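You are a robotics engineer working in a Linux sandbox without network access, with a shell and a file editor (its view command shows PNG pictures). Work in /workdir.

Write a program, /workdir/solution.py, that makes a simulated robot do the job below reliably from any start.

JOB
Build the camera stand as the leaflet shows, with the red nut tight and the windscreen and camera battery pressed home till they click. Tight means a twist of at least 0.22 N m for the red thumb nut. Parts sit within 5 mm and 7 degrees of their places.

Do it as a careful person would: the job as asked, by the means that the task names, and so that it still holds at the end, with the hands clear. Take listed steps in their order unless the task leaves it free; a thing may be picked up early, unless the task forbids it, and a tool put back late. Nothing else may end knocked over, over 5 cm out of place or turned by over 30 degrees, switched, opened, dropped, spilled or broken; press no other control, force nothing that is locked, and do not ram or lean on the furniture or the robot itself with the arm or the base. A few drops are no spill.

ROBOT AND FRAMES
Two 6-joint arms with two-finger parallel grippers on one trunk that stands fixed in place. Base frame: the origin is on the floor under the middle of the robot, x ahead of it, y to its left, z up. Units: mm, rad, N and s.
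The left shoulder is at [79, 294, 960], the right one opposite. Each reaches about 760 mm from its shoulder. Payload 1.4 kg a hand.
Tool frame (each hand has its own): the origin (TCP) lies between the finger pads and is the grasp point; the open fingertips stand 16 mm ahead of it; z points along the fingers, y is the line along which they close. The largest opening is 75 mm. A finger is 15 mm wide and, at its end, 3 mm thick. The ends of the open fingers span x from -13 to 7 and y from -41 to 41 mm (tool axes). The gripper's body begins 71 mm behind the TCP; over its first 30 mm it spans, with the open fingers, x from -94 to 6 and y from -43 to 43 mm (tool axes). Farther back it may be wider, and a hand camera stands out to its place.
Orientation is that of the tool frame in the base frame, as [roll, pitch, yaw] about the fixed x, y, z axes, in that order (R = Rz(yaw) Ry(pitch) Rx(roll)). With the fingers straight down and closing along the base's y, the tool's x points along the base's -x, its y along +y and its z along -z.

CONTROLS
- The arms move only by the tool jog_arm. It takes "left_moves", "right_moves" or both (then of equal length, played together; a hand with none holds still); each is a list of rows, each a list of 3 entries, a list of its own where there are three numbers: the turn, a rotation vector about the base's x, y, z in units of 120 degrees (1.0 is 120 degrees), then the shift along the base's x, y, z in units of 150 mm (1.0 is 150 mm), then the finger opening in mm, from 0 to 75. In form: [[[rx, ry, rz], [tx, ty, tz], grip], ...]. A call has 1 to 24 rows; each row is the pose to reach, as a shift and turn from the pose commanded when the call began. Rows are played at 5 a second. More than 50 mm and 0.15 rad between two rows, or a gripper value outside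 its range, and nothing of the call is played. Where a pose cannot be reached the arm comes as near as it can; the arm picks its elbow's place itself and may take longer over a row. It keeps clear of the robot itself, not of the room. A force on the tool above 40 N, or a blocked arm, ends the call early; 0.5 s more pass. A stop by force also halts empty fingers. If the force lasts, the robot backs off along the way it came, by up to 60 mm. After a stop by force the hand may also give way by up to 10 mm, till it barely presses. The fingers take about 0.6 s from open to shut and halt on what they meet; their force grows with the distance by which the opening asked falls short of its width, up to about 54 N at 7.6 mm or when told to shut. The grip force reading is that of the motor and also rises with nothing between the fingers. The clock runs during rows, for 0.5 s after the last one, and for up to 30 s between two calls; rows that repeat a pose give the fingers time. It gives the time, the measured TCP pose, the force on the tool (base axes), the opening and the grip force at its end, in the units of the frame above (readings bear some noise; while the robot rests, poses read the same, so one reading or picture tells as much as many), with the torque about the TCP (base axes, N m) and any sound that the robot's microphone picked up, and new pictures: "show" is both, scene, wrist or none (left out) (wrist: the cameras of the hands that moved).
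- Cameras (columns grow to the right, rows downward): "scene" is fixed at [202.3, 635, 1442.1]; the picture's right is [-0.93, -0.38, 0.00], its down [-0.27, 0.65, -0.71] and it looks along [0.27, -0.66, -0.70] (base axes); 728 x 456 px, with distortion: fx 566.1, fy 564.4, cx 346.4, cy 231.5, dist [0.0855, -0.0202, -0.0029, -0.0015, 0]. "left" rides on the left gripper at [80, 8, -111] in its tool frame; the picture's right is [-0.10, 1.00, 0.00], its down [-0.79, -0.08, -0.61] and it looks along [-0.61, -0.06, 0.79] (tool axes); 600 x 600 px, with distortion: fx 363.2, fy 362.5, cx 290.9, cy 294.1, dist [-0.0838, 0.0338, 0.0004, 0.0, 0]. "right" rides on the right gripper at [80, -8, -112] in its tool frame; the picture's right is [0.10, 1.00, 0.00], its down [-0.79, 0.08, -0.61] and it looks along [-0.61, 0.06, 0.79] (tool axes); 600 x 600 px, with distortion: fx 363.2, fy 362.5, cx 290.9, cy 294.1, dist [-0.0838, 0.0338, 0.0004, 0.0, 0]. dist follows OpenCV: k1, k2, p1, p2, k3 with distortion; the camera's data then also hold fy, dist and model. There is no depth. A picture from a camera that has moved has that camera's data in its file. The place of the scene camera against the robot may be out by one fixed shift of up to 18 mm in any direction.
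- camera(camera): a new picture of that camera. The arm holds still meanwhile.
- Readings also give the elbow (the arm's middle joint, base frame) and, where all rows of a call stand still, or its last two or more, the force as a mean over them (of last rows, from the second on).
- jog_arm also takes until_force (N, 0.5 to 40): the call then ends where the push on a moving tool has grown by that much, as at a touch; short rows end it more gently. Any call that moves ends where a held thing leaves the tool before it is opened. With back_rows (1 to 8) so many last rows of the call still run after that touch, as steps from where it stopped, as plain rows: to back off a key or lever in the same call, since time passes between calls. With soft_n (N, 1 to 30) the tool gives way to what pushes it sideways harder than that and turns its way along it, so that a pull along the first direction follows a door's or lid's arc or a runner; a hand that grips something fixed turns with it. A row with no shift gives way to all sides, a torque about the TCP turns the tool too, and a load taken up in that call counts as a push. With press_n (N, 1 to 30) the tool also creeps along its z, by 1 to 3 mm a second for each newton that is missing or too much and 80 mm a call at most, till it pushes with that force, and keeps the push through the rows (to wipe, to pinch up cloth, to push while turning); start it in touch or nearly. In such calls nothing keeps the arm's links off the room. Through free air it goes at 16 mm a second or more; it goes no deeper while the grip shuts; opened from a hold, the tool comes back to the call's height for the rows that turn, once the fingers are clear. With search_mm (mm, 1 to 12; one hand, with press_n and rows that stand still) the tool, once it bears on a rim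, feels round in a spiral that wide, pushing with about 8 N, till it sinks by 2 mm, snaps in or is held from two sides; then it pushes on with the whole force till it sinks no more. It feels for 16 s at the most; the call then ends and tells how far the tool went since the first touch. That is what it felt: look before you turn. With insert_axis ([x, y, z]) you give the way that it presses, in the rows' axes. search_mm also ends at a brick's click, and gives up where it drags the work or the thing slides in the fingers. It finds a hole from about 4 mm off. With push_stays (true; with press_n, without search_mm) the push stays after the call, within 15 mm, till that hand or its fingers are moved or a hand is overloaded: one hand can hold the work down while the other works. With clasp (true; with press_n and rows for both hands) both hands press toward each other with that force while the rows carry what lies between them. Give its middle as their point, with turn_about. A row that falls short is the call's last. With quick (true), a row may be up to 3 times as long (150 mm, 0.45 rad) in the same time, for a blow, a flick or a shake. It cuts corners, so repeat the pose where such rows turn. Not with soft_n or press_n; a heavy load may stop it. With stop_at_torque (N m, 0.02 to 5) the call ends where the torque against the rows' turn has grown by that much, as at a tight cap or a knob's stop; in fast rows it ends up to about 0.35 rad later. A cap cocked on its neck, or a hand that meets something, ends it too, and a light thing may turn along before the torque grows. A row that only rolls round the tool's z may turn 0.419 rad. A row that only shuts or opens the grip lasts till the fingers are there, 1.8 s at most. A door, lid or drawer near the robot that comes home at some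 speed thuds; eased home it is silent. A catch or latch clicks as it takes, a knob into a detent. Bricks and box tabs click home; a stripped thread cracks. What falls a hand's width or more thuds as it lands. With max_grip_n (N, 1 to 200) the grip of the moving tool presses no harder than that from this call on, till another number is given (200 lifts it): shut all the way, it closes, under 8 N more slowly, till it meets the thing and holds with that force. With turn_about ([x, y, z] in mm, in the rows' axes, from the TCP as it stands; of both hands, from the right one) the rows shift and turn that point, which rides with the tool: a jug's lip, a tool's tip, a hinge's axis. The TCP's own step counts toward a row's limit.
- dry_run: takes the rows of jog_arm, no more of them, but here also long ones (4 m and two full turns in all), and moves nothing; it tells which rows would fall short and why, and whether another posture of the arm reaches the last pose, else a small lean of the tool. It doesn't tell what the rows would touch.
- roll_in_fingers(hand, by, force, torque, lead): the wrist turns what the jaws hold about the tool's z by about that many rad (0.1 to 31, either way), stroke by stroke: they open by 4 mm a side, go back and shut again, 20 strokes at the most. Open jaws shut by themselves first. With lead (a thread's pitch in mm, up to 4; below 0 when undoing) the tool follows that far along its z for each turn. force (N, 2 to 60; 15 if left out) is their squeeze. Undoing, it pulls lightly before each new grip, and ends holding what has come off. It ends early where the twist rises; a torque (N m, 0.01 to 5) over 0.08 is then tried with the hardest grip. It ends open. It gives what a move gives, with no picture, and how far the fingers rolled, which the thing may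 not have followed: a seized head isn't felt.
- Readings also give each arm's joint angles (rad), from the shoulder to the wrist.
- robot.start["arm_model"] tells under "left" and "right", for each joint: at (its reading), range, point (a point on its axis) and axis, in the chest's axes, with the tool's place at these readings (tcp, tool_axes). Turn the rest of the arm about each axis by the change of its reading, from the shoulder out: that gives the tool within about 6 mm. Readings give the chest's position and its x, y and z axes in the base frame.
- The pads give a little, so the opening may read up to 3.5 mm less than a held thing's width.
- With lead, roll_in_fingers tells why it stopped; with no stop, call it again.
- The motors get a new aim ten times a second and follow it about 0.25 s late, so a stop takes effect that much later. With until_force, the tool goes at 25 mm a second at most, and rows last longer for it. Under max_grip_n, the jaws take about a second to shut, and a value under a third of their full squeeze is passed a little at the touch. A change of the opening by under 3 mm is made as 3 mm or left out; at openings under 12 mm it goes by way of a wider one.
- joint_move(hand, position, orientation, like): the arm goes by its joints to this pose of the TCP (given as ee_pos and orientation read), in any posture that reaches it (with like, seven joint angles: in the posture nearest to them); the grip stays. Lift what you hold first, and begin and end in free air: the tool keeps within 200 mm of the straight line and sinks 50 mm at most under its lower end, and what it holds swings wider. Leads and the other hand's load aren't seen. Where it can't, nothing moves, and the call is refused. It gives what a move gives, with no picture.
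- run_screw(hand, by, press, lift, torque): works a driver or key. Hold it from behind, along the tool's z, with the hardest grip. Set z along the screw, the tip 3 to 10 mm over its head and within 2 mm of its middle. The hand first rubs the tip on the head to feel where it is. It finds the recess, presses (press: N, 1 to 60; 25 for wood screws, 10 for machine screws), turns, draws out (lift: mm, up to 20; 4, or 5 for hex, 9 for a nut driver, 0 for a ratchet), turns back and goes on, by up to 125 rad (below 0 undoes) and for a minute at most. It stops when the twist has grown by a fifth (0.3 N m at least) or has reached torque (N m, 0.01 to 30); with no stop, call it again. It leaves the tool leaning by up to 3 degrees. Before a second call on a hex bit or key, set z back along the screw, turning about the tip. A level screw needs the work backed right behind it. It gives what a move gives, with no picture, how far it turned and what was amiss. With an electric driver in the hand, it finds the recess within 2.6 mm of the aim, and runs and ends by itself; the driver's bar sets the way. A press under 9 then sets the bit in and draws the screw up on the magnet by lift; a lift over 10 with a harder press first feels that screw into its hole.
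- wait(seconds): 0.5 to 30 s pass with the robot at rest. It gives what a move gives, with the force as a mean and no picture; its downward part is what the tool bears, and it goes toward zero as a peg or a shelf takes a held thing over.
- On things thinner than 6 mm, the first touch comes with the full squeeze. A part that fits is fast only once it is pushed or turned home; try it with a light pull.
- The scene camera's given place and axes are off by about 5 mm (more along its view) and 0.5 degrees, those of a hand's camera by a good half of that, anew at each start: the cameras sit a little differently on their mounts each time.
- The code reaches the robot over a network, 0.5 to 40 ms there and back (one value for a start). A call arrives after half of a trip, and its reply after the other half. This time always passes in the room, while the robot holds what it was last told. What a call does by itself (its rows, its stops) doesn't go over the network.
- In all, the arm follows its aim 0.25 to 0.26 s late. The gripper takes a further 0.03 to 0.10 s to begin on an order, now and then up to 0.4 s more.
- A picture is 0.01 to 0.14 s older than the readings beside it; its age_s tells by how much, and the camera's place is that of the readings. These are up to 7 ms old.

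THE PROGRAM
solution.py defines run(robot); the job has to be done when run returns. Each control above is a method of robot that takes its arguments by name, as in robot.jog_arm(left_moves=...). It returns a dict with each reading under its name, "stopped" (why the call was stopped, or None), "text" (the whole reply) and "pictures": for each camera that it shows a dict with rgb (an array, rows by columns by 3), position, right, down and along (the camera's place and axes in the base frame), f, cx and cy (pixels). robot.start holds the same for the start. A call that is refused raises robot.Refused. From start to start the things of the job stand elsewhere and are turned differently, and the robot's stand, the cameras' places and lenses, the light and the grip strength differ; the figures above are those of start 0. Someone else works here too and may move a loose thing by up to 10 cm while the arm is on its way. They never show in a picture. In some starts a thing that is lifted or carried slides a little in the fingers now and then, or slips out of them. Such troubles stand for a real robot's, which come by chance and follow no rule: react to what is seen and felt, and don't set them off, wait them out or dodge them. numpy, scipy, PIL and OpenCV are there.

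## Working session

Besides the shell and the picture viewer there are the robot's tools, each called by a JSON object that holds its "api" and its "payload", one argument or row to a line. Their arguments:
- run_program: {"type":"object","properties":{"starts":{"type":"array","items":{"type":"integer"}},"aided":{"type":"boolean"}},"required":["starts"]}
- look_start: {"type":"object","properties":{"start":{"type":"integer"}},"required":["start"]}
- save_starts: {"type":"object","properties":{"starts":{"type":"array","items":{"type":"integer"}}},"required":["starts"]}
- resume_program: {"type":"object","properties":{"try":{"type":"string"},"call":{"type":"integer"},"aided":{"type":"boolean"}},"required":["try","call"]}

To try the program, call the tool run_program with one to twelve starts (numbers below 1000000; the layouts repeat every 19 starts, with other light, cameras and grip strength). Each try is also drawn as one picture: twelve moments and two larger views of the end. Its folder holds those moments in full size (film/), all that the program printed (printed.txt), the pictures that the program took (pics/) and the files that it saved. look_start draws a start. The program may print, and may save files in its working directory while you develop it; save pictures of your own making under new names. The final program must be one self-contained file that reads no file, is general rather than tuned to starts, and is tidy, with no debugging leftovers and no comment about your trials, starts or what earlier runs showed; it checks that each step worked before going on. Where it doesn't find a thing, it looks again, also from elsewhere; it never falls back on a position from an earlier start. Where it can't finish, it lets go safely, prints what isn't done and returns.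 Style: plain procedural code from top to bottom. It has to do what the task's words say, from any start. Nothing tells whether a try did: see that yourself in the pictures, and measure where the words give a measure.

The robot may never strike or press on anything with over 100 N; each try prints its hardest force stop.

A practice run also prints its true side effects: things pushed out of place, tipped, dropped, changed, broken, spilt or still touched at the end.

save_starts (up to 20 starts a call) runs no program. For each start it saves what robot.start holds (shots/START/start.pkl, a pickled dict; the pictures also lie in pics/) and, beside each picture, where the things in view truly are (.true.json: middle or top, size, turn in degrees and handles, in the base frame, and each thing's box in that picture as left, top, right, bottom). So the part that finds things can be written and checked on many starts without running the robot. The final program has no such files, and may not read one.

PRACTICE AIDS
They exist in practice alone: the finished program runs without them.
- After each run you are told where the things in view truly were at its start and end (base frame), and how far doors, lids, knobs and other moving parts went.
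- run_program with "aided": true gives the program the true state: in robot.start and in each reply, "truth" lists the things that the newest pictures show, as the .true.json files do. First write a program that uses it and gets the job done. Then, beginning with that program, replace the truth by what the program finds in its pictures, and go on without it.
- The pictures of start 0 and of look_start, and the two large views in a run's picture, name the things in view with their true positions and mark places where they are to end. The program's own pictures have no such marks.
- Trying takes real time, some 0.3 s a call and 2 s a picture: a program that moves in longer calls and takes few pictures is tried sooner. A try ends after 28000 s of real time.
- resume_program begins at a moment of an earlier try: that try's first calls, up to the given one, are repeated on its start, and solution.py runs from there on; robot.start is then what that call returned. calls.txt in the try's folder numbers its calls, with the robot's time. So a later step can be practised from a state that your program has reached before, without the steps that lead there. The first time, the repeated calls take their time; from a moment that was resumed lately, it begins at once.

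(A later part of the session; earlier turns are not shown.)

View /workdir/tmp/m.png

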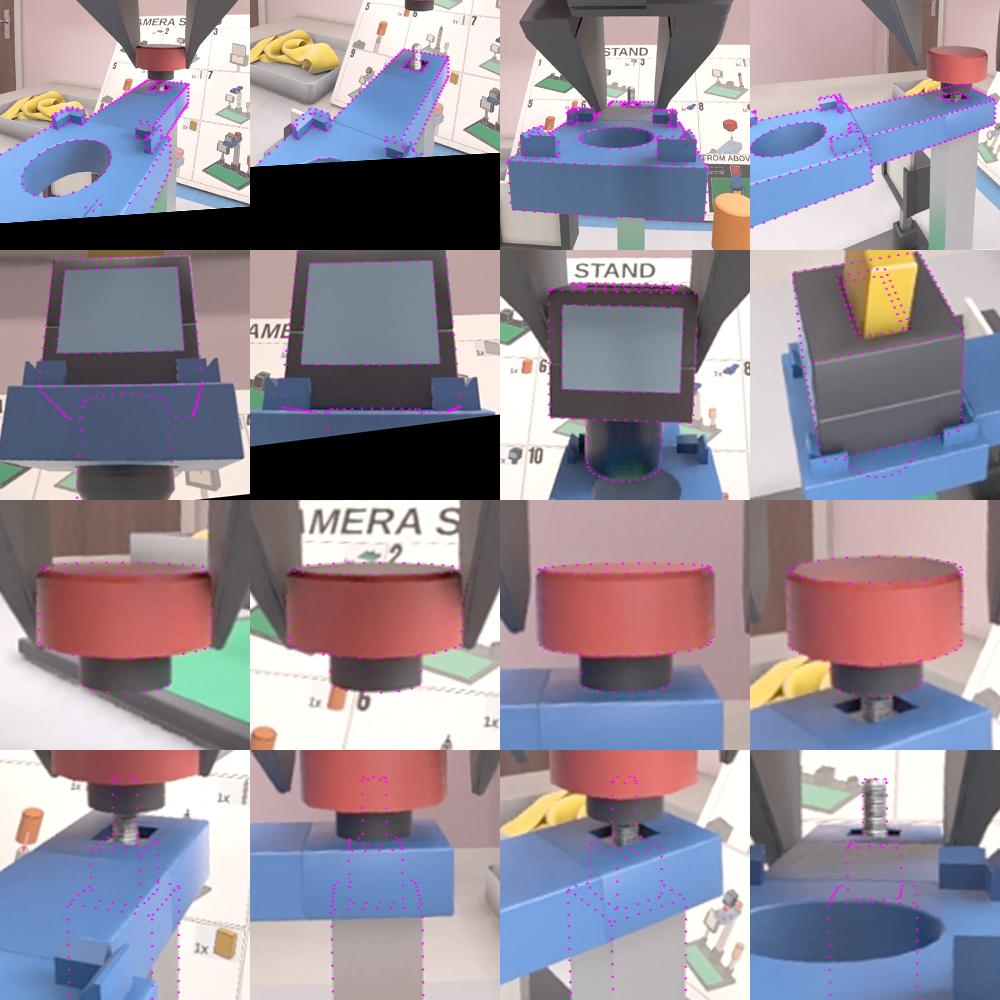

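```bash
cd /workdir; ls; wc -l src/*.py; cat mk.py
```

```text
ba.py
data.py
dev.py
e1.py
e2.py
e3.py
explib.py
k1.py
k2.py
k3.py
k4.py
kin.py
lay.py
lib.py
mk.py
models0.py
mont.py
om.py
p1.py
p2.py
p3.py
pics
r1.py
r2.py
runs
s1.py
shots
solution.py
src
start0
sv.py
t1.py
t2.py
t3.py
t4.py
t5.py
t6.py
t7.py
tmp
vis.py
vw.py
x1.py
x2.py
  212 src/a_geometry.py
  195 src/b_models.py
   58 src/c_arm.py
  152 src/d_vision.py
  107 src/e_hands.py
  207 src/f_motion.py
  144 src/g_looking.py
  204 src/h_finding.py
  204 src/i_grasps.py
  196 src/j_handling.py
  200 src/k_fitting.py
   32 src/z_run.py
 1911 total
"""python mk.py [stop=NAME] [from=RUN:NAME] [add=file]  -> solution.py (practice build) and lib.py"""
import sys,glob,base64,pickle
o=dict(a.split('=') for a in sys.argv[1:])
src=''.join(open(f).read() for f in sorted(glob.glob('src/*.py')));open('lib.py','w').write(src)
if 'final' in o: open('solution.py','w').write(src);sys.exit()
s=src+open('dev.py').read()
if 'stop' in o: s+=f'STOP_AFTER={o["stop"]!r}\n'
if 'from' in o:
    run,name=o['from'].split(':');f=glob.glob(f'runs/{run}*/state_{name}.pkl')[0];d=open(f,'rb').read()
    s+=f'STATE={base64.b64encode(d)!r}\nFROM={name!r}\n';print('resume',f.split('/')[1],'call',pickle.loads(d)['calls'])
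if 'add' in o: s+=open(o['add']).read()
open('solution.py','w').write(s);compile(s,'solution.py','exec')
```

```bash
cd /workdir; cat src/a_geometry.py src/b_models.py src/c_arm.py
```

```text
"""Builds the camera stand of the leaflet with two arms and their hand cameras.

All planning is done in the kit frame: its origin lies on the kit board under the middle of the
stand plate, x points to the sockets and z up. Poses are 4 x 4 matrices, lengths are in mm.
"""
from copy import copy
from functools import cache
from itertools import product
from types import SimpleNamespace

import cv2
import numpy as np
from scipy.linalg import block_diag
from scipy.spatial.transform import Rotation

HANDS = ("left", "right")
OTHER = {"left": "right", "right": "left"}
SIDE = {"left": 1, "right": -1}
X, Y, Z = np.eye(3)


class Trouble(Exception):
    """A step did not go as it should."""


# ---------------------------------------------------------------- poses

def frame(p=(0, 0, 0), R=None):
    T = np.eye(4)
    T[:3, 3] = p
    if R is not None:
        T[:3, :3] = R
    return T


def inv(T):
    return np.linalg.inv(T)


def carry(T, points):
    return np.asarray(points, float) @ T[:3, :3].T + T[:3, 3]


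def turn(rotvec):
    return cv2.Rodrigues(np.asarray(rotvec, float))[0]


def rotvec(T):
    return Rotation.from_matrix(T[:3, :3]).as_rotvec()


def spin(axis, degrees):
    return frame(R=turn(np.radians(degrees) * np.asarray(axis, float)))


def unit(v):
    return v / np.maximum(np.linalg.norm(v, axis=-1, keepdims=True), 1e-12)


def nudge(T, step):
    """T after a shift and a turn along its own axes."""
    return T @ frame(step[:3], turn(step[3:6]))


def gap(A, B):
    """The step that nudges A to B."""
    D = inv(A) @ B
    return np.r_[D[:3, 3], rotvec(D)]


def shove(T, step):
    """T after a shift and a turn about its origin along the outer axes."""
    return frame(T[:3, 3] + step[:3], turn(step[3:6]) @ T[:3, :3])


def apart(A, B):
    """The step that shoves A to B."""
    return np.r_[B[:3, 3] - A[:3, 3], rotvec(B[:3, :3] @ A[:3, :3].T)]


def raised(T, height):
    return frame(height * Z) @ T


def size(step):
    """Length in mm and angle in degrees of a step."""
    return np.linalg.norm(step[:3]), np.degrees(np.linalg.norm(step[3:6]))


# ---------------------------------------------------------------- shapes made of convex pieces

def ring(radius, sides, z, at=(0, 0)):
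    a = (np.arange(sides) + 0.5) * 2 * np.pi / sides
    return np.c_[at[0] + radius * np.cos(a), at[1] + radius * np.sin(a), np.full(sides, z)]


def rect(x0, x1, y0, y1, z):
    return np.array([[x0, y0, z], [x1, y0, z], [x1, y1, z], [x0, y1, z]], float)


def square(hx, hy, z, at=(0, 0)):
    return rect(at[0] - hx, at[0] + hx, at[1] - hy, at[1] + hy, z)


def upright(x, hy, z0, z1):
    return np.array([[x, -hy, z0], [x, hy, z0], [x, hy, z1], [x, -hy, z1]], float)


def prism(low, high):
    """A convex solid between two outlines. An edge is its two ends and its two faces' normals."""
    low2, high2, n = np.roll(low, -1, 0), np.roll(high, -1, 0), len(low)
    caps = [np.cross(o[1] - o[0], o[2] - o[0]) for o in (low, high)]
    normals = unit(np.vstack([np.cross(high2 - low, high - low2)] + caps))
    on = np.vstack([(low + low2 + high + high2) / 4, low[0], high[0]])
    normals *= np.sign(((on - (low.mean(0) + high.mean(0)) / 2) * normals).sum(1))[:, None]
    walls = normals[:-2]
    edges = np.concatenate([np.stack([low, low2, walls, np.tile(normals[-2], (n, 1))], 1),
                            np.stack([high, high2, walls, np.tile(normals[-1], (n, 1))], 1),
                            np.stack([low, high, walls, np.roll(walls, 1, 0)], 1)])
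    return dict(edges=edges, planes=np.c_[normals, (on * normals).sum(1)], low=low, high=high)


def box(x0, x1, y0, y1, z0, z1):
    return prism(rect(x0, x1, y0, y1, z0), rect(x0, x1, y0, y1, z1))


def block(hx, hy, z0, z1, at=(0, 0)):
    return prism(square(hx, hy, z0, at), square(hx, hy, z1, at))


def drum(radius, z0, z1, at=(0, 0), sides=20):
    return prism(ring(radius, sides, z0, at), ring(radius, sides, z1, at))


def mark(outline, normal):
    """An outline drawn on a face."""
    normals = np.tile(np.asarray(normal, float), (len(outline), 1))
    return dict(edges=np.stack([outline, np.roll(outline, -1, 0), normals, normals], 1))


def mouth(rim, throat):
    """The two outlines of a chamfered hole."""
    slope = -prism(throat, rim)["planes"][:-2, :3]
    out = np.tile(unit(rim.mean(0) - throat.mean(0)), (len(rim), 1))
    return dict(sunk=True, edges=np.concatenate([np.stack([rim, np.roll(rim, -1, 0), out, out], 1),
                                                 np.stack([throat, np.roll(throat, -1, 0), out, slope], 1)]))


def solid(pieces):
    """The pieces' bounding planes, for tests of distance and sight."""
    pieces = [p for p in pieces if "planes" in p]
    corners = np.vstack([np.vstack([p["low"], p["high"]]) for p in pieces])
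    middle = (corners.min(0) + corners.max(0)) / 2
    return SimpleNamespace(planes=np.vstack([p["planes"] for p in pieces]), corners=corners, middle=middle,
                           pieces=pieces, first=np.cumsum([0] + [len(p["planes"]) for p in pieces[:-1]]),
                           radius=np.linalg.norm(corners - middle, axis=1).max())


def distance(S, points):
    """How far the points lie outside a solid (below 0 inside; a little short near corners)."""
    return np.maximum.reduceat(S.planes[:, :3] @ points.T - S.planes[:, 3:], S.first).min(0)


def skin(pieces, step):
    """Points spread over the pieces' surfaces."""
    points = []
    for p in (p for p in pieces if "planes" in p):
        low, high = p["low"], p["high"]
        count = np.ceil(np.linalg.norm(np.roll(low, -1, 0) - low, axis=1) / step).astype(int)
        loops = [np.vstack([np.linspace(a, b, k, endpoint=False) for a, b, k in zip(o, np.roll(o, -1, 0), count)])
                 for o in (low, high)]
        points += list(np.linspace(*loops, int(np.linalg.norm(high[0] - low[0]) / step) + 2))
        for loop in loops:
            points += list(np.linspace(loop.mean(0), loop, int(np.linalg.norm(loop[0] - loop.mean(0)) / step) + 1,
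                                       endpoint=False))
    points = np.vstack(points)
    return points[np.unique(np.round(points / (0.6 * step)), axis=0, return_index=True)[1]]


def shape(pieces, step=1.5):
    """A solid with points along the edges that a camera can see."""
    S = solid(pieces)
    edges = np.concatenate([p["edges"] for p in pieces])
    piece = np.concatenate([np.full(len(p["edges"]), i) for i, p in enumerate(pieces)])
    drawn = np.array(["planes" not in p for p in pieces])[piece]
    steps = np.array([p.get("step", step) for p in pieces])[piece]
    count = np.maximum(1, np.round(np.linalg.norm(edges[:, 1] - edges[:, 0], axis=1) / steps)).astype(int)
    i = np.repeat(np.arange(len(edges)), count)
    along = edges[i, 1] - edges[i, 0]
    P = edges[i, 0] + np.concatenate([(np.arange(c) + 0.5) / c for c in count])[:, None] * along
    across = np.cross(unit(along), edges[i, 2])
    filled = sum((distance(S, P + 0.2 * (np.cos(a) * edges[i, 2] + np.sin(a) * across)) < 0).astype(int)
                 for a in (np.arange(16) + 0.5) * np.pi / 8)
    keep = drawn[i] | ((filled != 8) & (filled < 16))
    i = i[keep]
    S.P, S.tangent, S.N1, S.N2 = P[keep], unit(along[keep]), edges[i, 2], edges[i, 3]
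    S.drawn, S.piece = drawn[i], piece[i]
    S.sunk = np.array(["sunk" in p for p in pieces])[S.piece]
    S.sharp = S.drawn | ((S.N1 * S.N2).sum(1) < 0.75)
    S.pieces = pieces
    return S


def hidden(S, points, eye, grow):
    """Which points the solid, grown by so much, hides from the eye."""
    normals, offsets = S.planes[:, :3], S.planes[:, 3:] + grow
    a = normals @ points.T - offsets
    b = normals @ eye[:, None] - offsets - a
    t = -a / np.where(np.abs(b) < 1e-9, 1e-9, b)
    enter = np.maximum.reduceat(np.where(b < 0, t, 0), S.first)
    leave = np.minimum.reduceat(np.where(b >= 0, t, 1), S.first)
    return (np.maximum(enter, 0) < np.minimum(leave, 1)).any(0)


# ---------------------------------------------------------------- the gripper

def finger(side):
    """A finger of the shut gripper: its tip, its middle and its root."""
    cuts = [rect(x0, x1, side * y0, side * y1, z) for z, x0, x1, y0, y1 in (
        (15.7, -6.3, 5.6, 0.2, 2.9), (-11.6, -29.1, 6.1, 0.6, 7.5), (-50.3, -48.6, 6.4, 4.4, 23.2))]
    return [prism(cuts[1], cuts[0]), prism(cuts[2], cuts[1]), box(-94, 7, side * 2, side * 28, -71, -52)]


def moved(pieces, T):
    return [prism(carry(T, p["low"]), carry(T, p["high"])) for p in pieces]


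def limb(a, b, radius):
    z = unit(b - a)
    x = unit(np.cross(z, [0.3, 0.5, 0.8]))
    return moved([drum(radius, -radius / 2, np.linalg.norm(b - a) + radius / 2, sides=8)],
                 frame(a, np.c_[x, np.cross(z, x), z]))[0]


FINGERS = {side: finger(side) for side in (1, -1)}
PALM = [box(-94, 7, -48, 48, -104, -62), drum(42, -166, -104, (-44, 0), 10), box(0, 75, -14, 14, -140, -120),
        *moved([block(17, 24, -27, 3)], frame((80, 0, -111)) @ spin(Y, -37.7))]
FINGER_SKIN = {side: np.vstack([skin(f[:1], 5), skin(f[1:2], 10), skin(f[2:], 20)]) for side, f in FINGERS.items()}
PALM_SKIN = skin(PALM, 22)
WIDEST = 75.0


@cache
def gripper(opening, bare=False):
    """The gripper; bare, it is as much of it as its own camera can see."""
    return solid(PALM[:1 if bare else None] + [
        p for side, f in FINGERS.items() for p in moved(f, frame(side * opening / 2 * Y))])


OUTERMOST = gripper(0).corners


def gripper_skin(opening):
    return np.vstack([PALM_SKIN] + [points + side * opening / 2 * Y for side, points in FINGER_SKIN.items()])


# ---------------------------------------------------------------- the kit and what stands round it

def painted(piece, colour, step=1.5):
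    return dict(piece, colour=colour, step=step)


def socket(half, bore, z0, z1, at):
    return [painted(block(half, half, z0, z1, at), "dark"),
            mouth(square(bore + 2, bore + 2, z1, at), square(bore, bore, z1 - 2, at))]


PLATE_TOP, TABLE_TOP = 7.0, -5.0
LAMP_SOCKET, POST_SOCKET, MIC_SOCKET = (62.3, 76.1), (62.3, 0), (62.3, -76.2)
BOARD, PLATE, GREEN = (-160, 180, -310, 310), (-85, 85, -105, 105), (-78.2, 34.7, -92.4, 92.4)
KIT = shape([
    painted(mark(rect(*GREEN, PLATE_TOP), Z), "green", 3),
    painted(box(*BOARD, TABLE_TOP, 0), None, 8),
    painted(box(*PLATE, 0, PLATE_TOP), "dark", 4),
    *socket(8.8, 4.2, PLATE_TOP, 33.3, LAMP_SOCKET),
    *socket(16.8, 10.3, PLATE_TOP, 43.3, POST_SOCKET),
    painted(drum(12.95, PLATE_TOP, 33.4, MIC_SOCKET), "dark"),
    mouth(ring(10.2, 20, 33.4, MIC_SOCKET), ring(8.1, 20, 31.3, MIC_SOCKET)),
    painted(block(17.8, 17.8, 0, 25.5, (105, 175)), "dark", 2.5),
    painted(block(11.9, 11.9, 0, 25.6, (105, -180)), "dark", 2.5),
    painted(drum(13.9, 0, 25, (120, -270)), "dark", 2.5),
    painted(block(7.9, 31.9, 0, 15.8, (30, -255)), "dark", 2.5),
    painted(block(19, 19, 0, 22.6, (-90, -165)), "dark", 2.5),
    painted(block(9.5, 16.5, 0, 10, (-90, -250)), "dark", 2.5)])
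FIXTURES = [solid([p]) for p in KIT.pieces[3:] if "planes" in p]
LEAFLET = solid([prism(rect(193, 420, -260, 260, TABLE_TOP), rect(385, 420, -260, 260, 268))])
TRAY_AREA = (185, 400, 225, 530)
TRAY = solid([box(*TRAY_AREA, TABLE_TOP, 45)])


def within(area, points, grow=0.0):
    x, y = points[..., 0], points[..., 1]
    return (x > area[0] - grow) & (x < area[1] + grow) & (y > area[2] - grow) & (y < area[3] + grow)


def level_grid(area, step, height):
    return np.stack(np.meshgrid(np.arange(area[0], area[1], step), np.arange(area[2], area[3], step), float(height)),
                    -1)[:, :, 0]


def ground(points, grow=0.0):
    """Height of the plate, the board or the table under the points."""
    return np.where(within(PLATE, points, grow), PLATE_TOP, np.where(within(BOARD, points, grow), 0, TABLE_TOP))


# ---------------------------------------------------------------- the parts, each as it stands in the stand

def lamp_pieces():
    head = [box(-4.7, 11, -30.8, 30.8, 64.5, 103.7), box(-12, -4.7, -30.8, 30.8, 64.5, 67)]
    for s in (1, -1):
        head += [box(-12, -4.7, s * 27.7, s * 30.8, 67, 104), box(-12, -8.8, s * 24, s * 27.7, 67, 104)]
    return [painted(p, "dark") for p in head] + [
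        painted(block(4, 4, 0, 64.5), "silver"), painted(mark(upright(-4.7, 26.5, 68.7, 101), -X), "light")]


def arm_pieces():
    pieces = [box(-54, 16, -16, 16, 0, 14.8), block(26, 26, 0, 14.8, (-80, 0))]
    for a, b in ((1, 1), (1, -1), (-1, 1), (-1, -1)):
        pieces += [box(-80 + a * 20.4, -80 + a * 23.2, b * 13.5, b * 23.2, 14.8, 21),
                   box(-80 + a * 13.5, -80 + a * 20.4, b * 20.4, b * 23.2, 14.8, 21)]
    holes = [mark(outline, normal) for z, normal in ((14.8, Z), (0, -Z))
             for outline in (square(6.1, 6.1, z), ring(13.4, 24, z, (-80, 0)))]
    return [painted(p, "blue") for p in pieces] + holes


def part(pieces, colour, turns, rests, grips, **more):
    """A part looks the same after each of its turns, and can lie with any of its rests' sides down.

    A grip is a point between the fingertips, the axis along which they close, the width there and a cost.
    """
    S = shape(pieces)
    S.colour, S.turns, S.grips, S.skin = colour, turns, grips, skin(pieces, 4)
    S.rests = [lying(S, down) for down in rests]
    core = solid([p for p in pieces if p.get("colour") == colour])
    S.core, sides = core.middle, np.ptp(core.corners, axis=0)
    S.twins = [frame(S.core, R) @ frame(-S.core) for R in Rotation.create_group("O").as_matrix()
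               if np.abs(np.abs(R @ sides) / sides - 1).max() < 0.15]
    S.round, S.firm, S.holder, S.telltale, S.squeeze, S.give, S.slack = len(turns) > 8, len(rests), None, X, 200, 0, 0
    S.__dict__.update(more)
    return S


def lying(S, down):
    """The pose of a part that lies with this side down and its middle over the origin."""
    down = unit(np.asarray(down, float))
    T = frame(R=Rotation.align_vectors([-Z], [down])[0].as_matrix())
    return frame(-carry(T, S.middle) * [1, 1, 0] - carry(T, S.corners)[:, 2].min() * Z) @ T


def about_z(count):
    return [spin(Z, 360 * k / count) for k in range(count)]


def flat_turns(height):
    over = frame(height * Z) @ spin(X, 180)
    return about_z(2) + [T @ over for T in about_z(2)]


PARTS = {
    "lamp": part(
        lamp_pieces(), "dark", about_z(1), (-X, X, Y, -Y, Z),
        [((0, 0, 84), Y, 62, 0), ((0, 0, 94), Y, 62, 0.3), ((-0.5, 23, 84), X, 23, 1), ((-0.5, -23, 84), X, 23, 1),
         ((3.1, 0, 92), X, 15.7, 0.6), ((3, 19, 84), Z, 39.5, 0.8), ((3, -19, 84), Z, 39.5, 0.8),
         ((0, 0, 45), Y, 8, 0.6), ((0, 0, 45), X, 8, 0.6), ((0, 0, 22), Y, 8, 1.2), ((0, 0, 22), X, 8, 1.2)],
        holder=(105, -180, 0, 26), base="kit", seat=frame((*LAMP_SOCKET, PLATE_TOP)), depth=26.3),
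    "diffuser": part(
        [painted(block(1.5, 27.5, 0, 51), "white")], "white", flat_turns(51), (X,),
        [((0, y, z), X, 3, 0.3 + abs(y) / 60) for y in (-17, 0, 17) for z in (42, 9)]
        + [((0, 0, z), Y, 55, 0.5) for z in (44, 25.5, 7)],
        holder=(30, -255, 0, 16), base="lamp", seat=frame((-6.75, 0, 67)), depth=37, slack=12, squeeze=20, firm=0),
    "microphone": part(
        [painted(drum(8, 0, 88), "silver")], "silver", about_z(24), (X,),
        [((0, 0, z), Y, 16, cost) for z, cost in ((58, 0), (74, 0.3), (35, 0.3), (14, 0.8))],
        holder=(120, -270, 0, 25), base="kit", seat=frame((*MIC_SOCKET, PLATE_TOP)), depth=26.4),
    "windscreen": part(
        [painted(drum(15, 0, 38, sides=24), "orange"), mouth(ring(10.4, 24, 0), ring(8, 24, 2.4))],
        "orange", about_z(24), (X, Z, -Z),
        [((0, 0, 22), Y, 30, 0), ((0, 0, 30), Y, 30, 0.5), ((0, 0, 9), Y, 30, 0.8), ((-5, 0, 19), Z, 38, 1.2)],
        base="microphone", seat=frame((0, 0, 65)), depth=23, slack=2, squeeze=8, give=6, telltale=Z),
    "post": part(
        [painted(p, "silver") for p in (block(10, 10, 0, 160), block(6, 6, 160, 174), drum(2.6, 174, 188, sides=12))],
        "silver", about_z(4), (X,),
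        [((0, 0, z), Y, 20, cost) for z, cost in ((95, 0), (120, 0.2), (145, 0.5), (70, 0.2), (35, 0.8))],
        holder=(105, 175, 0, 26), base="kit", seat=frame((*POST_SOCKET, PLATE_TOP)), depth=36.3),
    "arm": part(
        arm_pieces(), "blue", about_z(1), (-Z, Z, (-0.1, 1, 0), (-0.1, -1, 0)),
        [((x, 0, 9), Y, 32, cost) for x, cost in ((-15, 0), (-33, 0.2), (3, 0.3))]
        + [((-80, 0, 9), Y, 52, 1.2), ((-25, 0, 7.4), Z, 14.8, 1)],
        base="post", seat=frame((0, 0, 160)), depth=28),
    "nut": part(
        [painted(drum(17, 8, 22, sides=10), "red"), painted(drum(9, 0, 8, sides=16), "dark")],
        "red", about_z(10), (-Z, Z, X),
        [((0, 0, 15), X, 32.3, 0), ((0, 0, 13), Z, 22, 1)],
        base="post", seat=frame((0, 0, 174.8)), depth=13.2, slack=5),
    "camera": part(
        [painted(block(20, 20, 22, 58), "dark"), painted(drum(11, 0, 22), "dark"),
         mouth(square(7.4, 14.4, 58), square(5.9, 12.9, 56.5)), painted(mark(upright(-20, 16.3, 30, 54), -X), "light")],
        "dark", about_z(1), (-Z, Z, X, -X, Y, -Y),
        [((0, 0, 40), Y, 40, 0), ((0, 0, 40), X, 40, 0.1), ((0, 0, 48), Y, 40, 0.4), ((0, 0, 48), X, 40, 0.5),
         ((0, 0, 10), Y, 22, 1), ((0, 0, 10), X, 22, 1)],
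        holder=(-90, -165, 2, 23), base="arm", seat=frame((-80, 0, -7.2)), depth=22),
    "battery": part(
        [painted(block(5.5, 12.5, 0, 33), "yellow")], "yellow", flat_turns(33), (X, Y, Z),
        [((x, 0, z), Y, 25, 0.2 * abs(x) / 4 + (z > 25) * 0.3) for x in (-4, 0, 4) for z in (22, 27)]
        + [((4, 0, 16.5), Z, 33, 0.6), ((0, 0, 24), X, 11, 0.2)],
        base="camera", seat=frame((0, 0, 39)), depth=19, slack=2),
}


# ---------------------------------------------------------------- the arms' kinematics

LOWEST = np.array([-2.583, -1.535, 0.035, -1.535, 0.035, -2.059])
HIGHEST = np.array([3.019, 2.059, 3.054, 1.535, 3.106, 2.059])
UPPER_ARM, FOREARM, FOREARM_BEND, WRIST_LINK = 264.0, 252.24, 0.24017, 73.9
WRIST_IN_TOOL = np.array([-44.0, 0, -166.35])
STIFFNESS = np.array([400, 400, 400, 12, 12, 12]) * 1000.0


def forward(hand, q):
    """Tool poses in the base frame for rows of joint angles, and the places of the arm's joints."""
    q, side = np.atleast_2d(q), SIDE[hand]
    heading = -side * q[:, 0]
    out = np.c_[np.cos(heading), np.sin(heading), 0 * heading]
    left = np.cross(Z, out)
    pitch = np.cumsum(q[:, 1:4], 1) - [0, FOREARM_BEND, 0]
    links = np.sin(pitch).T[:, :, None] * out + np.cos(pitch).T[:, :, None] * Z
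    shoulder = np.array([60, 300 * side, 960]) + 20 * out
    elbow = shoulder + UPPER_ARM * links[0]
    bend = elbow + FOREARM * links[1]
    wrist = bend + WRIST_LINK * links[2]
    axis = np.cross(left, links[2])
    z = np.sin(q[:, 4:5]) * links[2] - side * np.cos(q[:, 4:5]) * left
    x = np.cos(q[:, 5:6]) * axis - side * np.sin(q[:, 5:6]) * np.cross(z, axis)
    T = np.tile(np.eye(4), (len(q), 1, 1))
    T[:, :3, :3] = np.stack([x, np.cross(z, x), z], 2)
    T[:, :3, 3] = wrist - T[:, :3, :3] @ WRIST_IN_TOOL
    return T, np.stack([shoulder, elbow, bend, wrist], 1)


def backward(hand, T):
    """Joint angles for a stack of tool poses in the base frame; out of reach, the elbow's is below 0."""
    T, side = np.reshape(T, (-1, 4, 4)), SIDE[hand]
    x, z = T[:, :3, 0], T[:, :3, 2]
    wrist = T[:, :3, 3] + T[:, :3, :3] @ WRIST_IN_TOOL - [60, 300 * side, 960]
    heading = np.arctan2(wrist[:, 1], wrist[:, 0])
    out = np.c_[np.cos(heading), np.sin(heading), 0 * heading]
    left = np.cross(Z, out)
    last = np.arctan2((z * out).sum(1), z[:, 2]) % (2 * np.pi)
    ahead = (wrist * out).sum(1) - 20 - WRIST_LINK * np.sin(last)
    above = wrist[:, 2] - WRIST_LINK * np.cos(last)
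    cosine = (ahead ** 2 + above ** 2 - UPPER_ARM ** 2 - FOREARM ** 2) / (2 * UPPER_ARM * FOREARM)
    knee = np.arccos(np.clip(cosine, -1, 1))
    lift = np.arctan2(ahead, above) - np.arctan2(FOREARM * np.sin(knee), UPPER_ARM + FOREARM * np.cos(knee))
    axis = np.cos(last)[:, None] * out - np.sin(last)[:, None] * Z
    return np.c_[-side * heading, lift, np.where(cosine < 1, knee + FOREARM_BEND, 1 - cosine),
                 last - lift - knee - FOREARM_BEND, np.arccos(np.clip(-side * (z * left).sum(1), -1, 1)),
                 np.arctan2(-side * (x * np.cross(z, axis)).sum(1), (x * axis).sum(1))]


def leeway(q):
    """How far (rad) each posture is from the ends of the joints' ranges and from a stretched elbow."""
    room = np.minimum(q - LOWEST, HIGHEST - q)
    room[:, 2] = np.minimum(room[:, 2], (q[:, 2] - FOREARM_BEND - 0.25) / 3)
    room[:, 4] -= 0.25
    return room.min(1)
```

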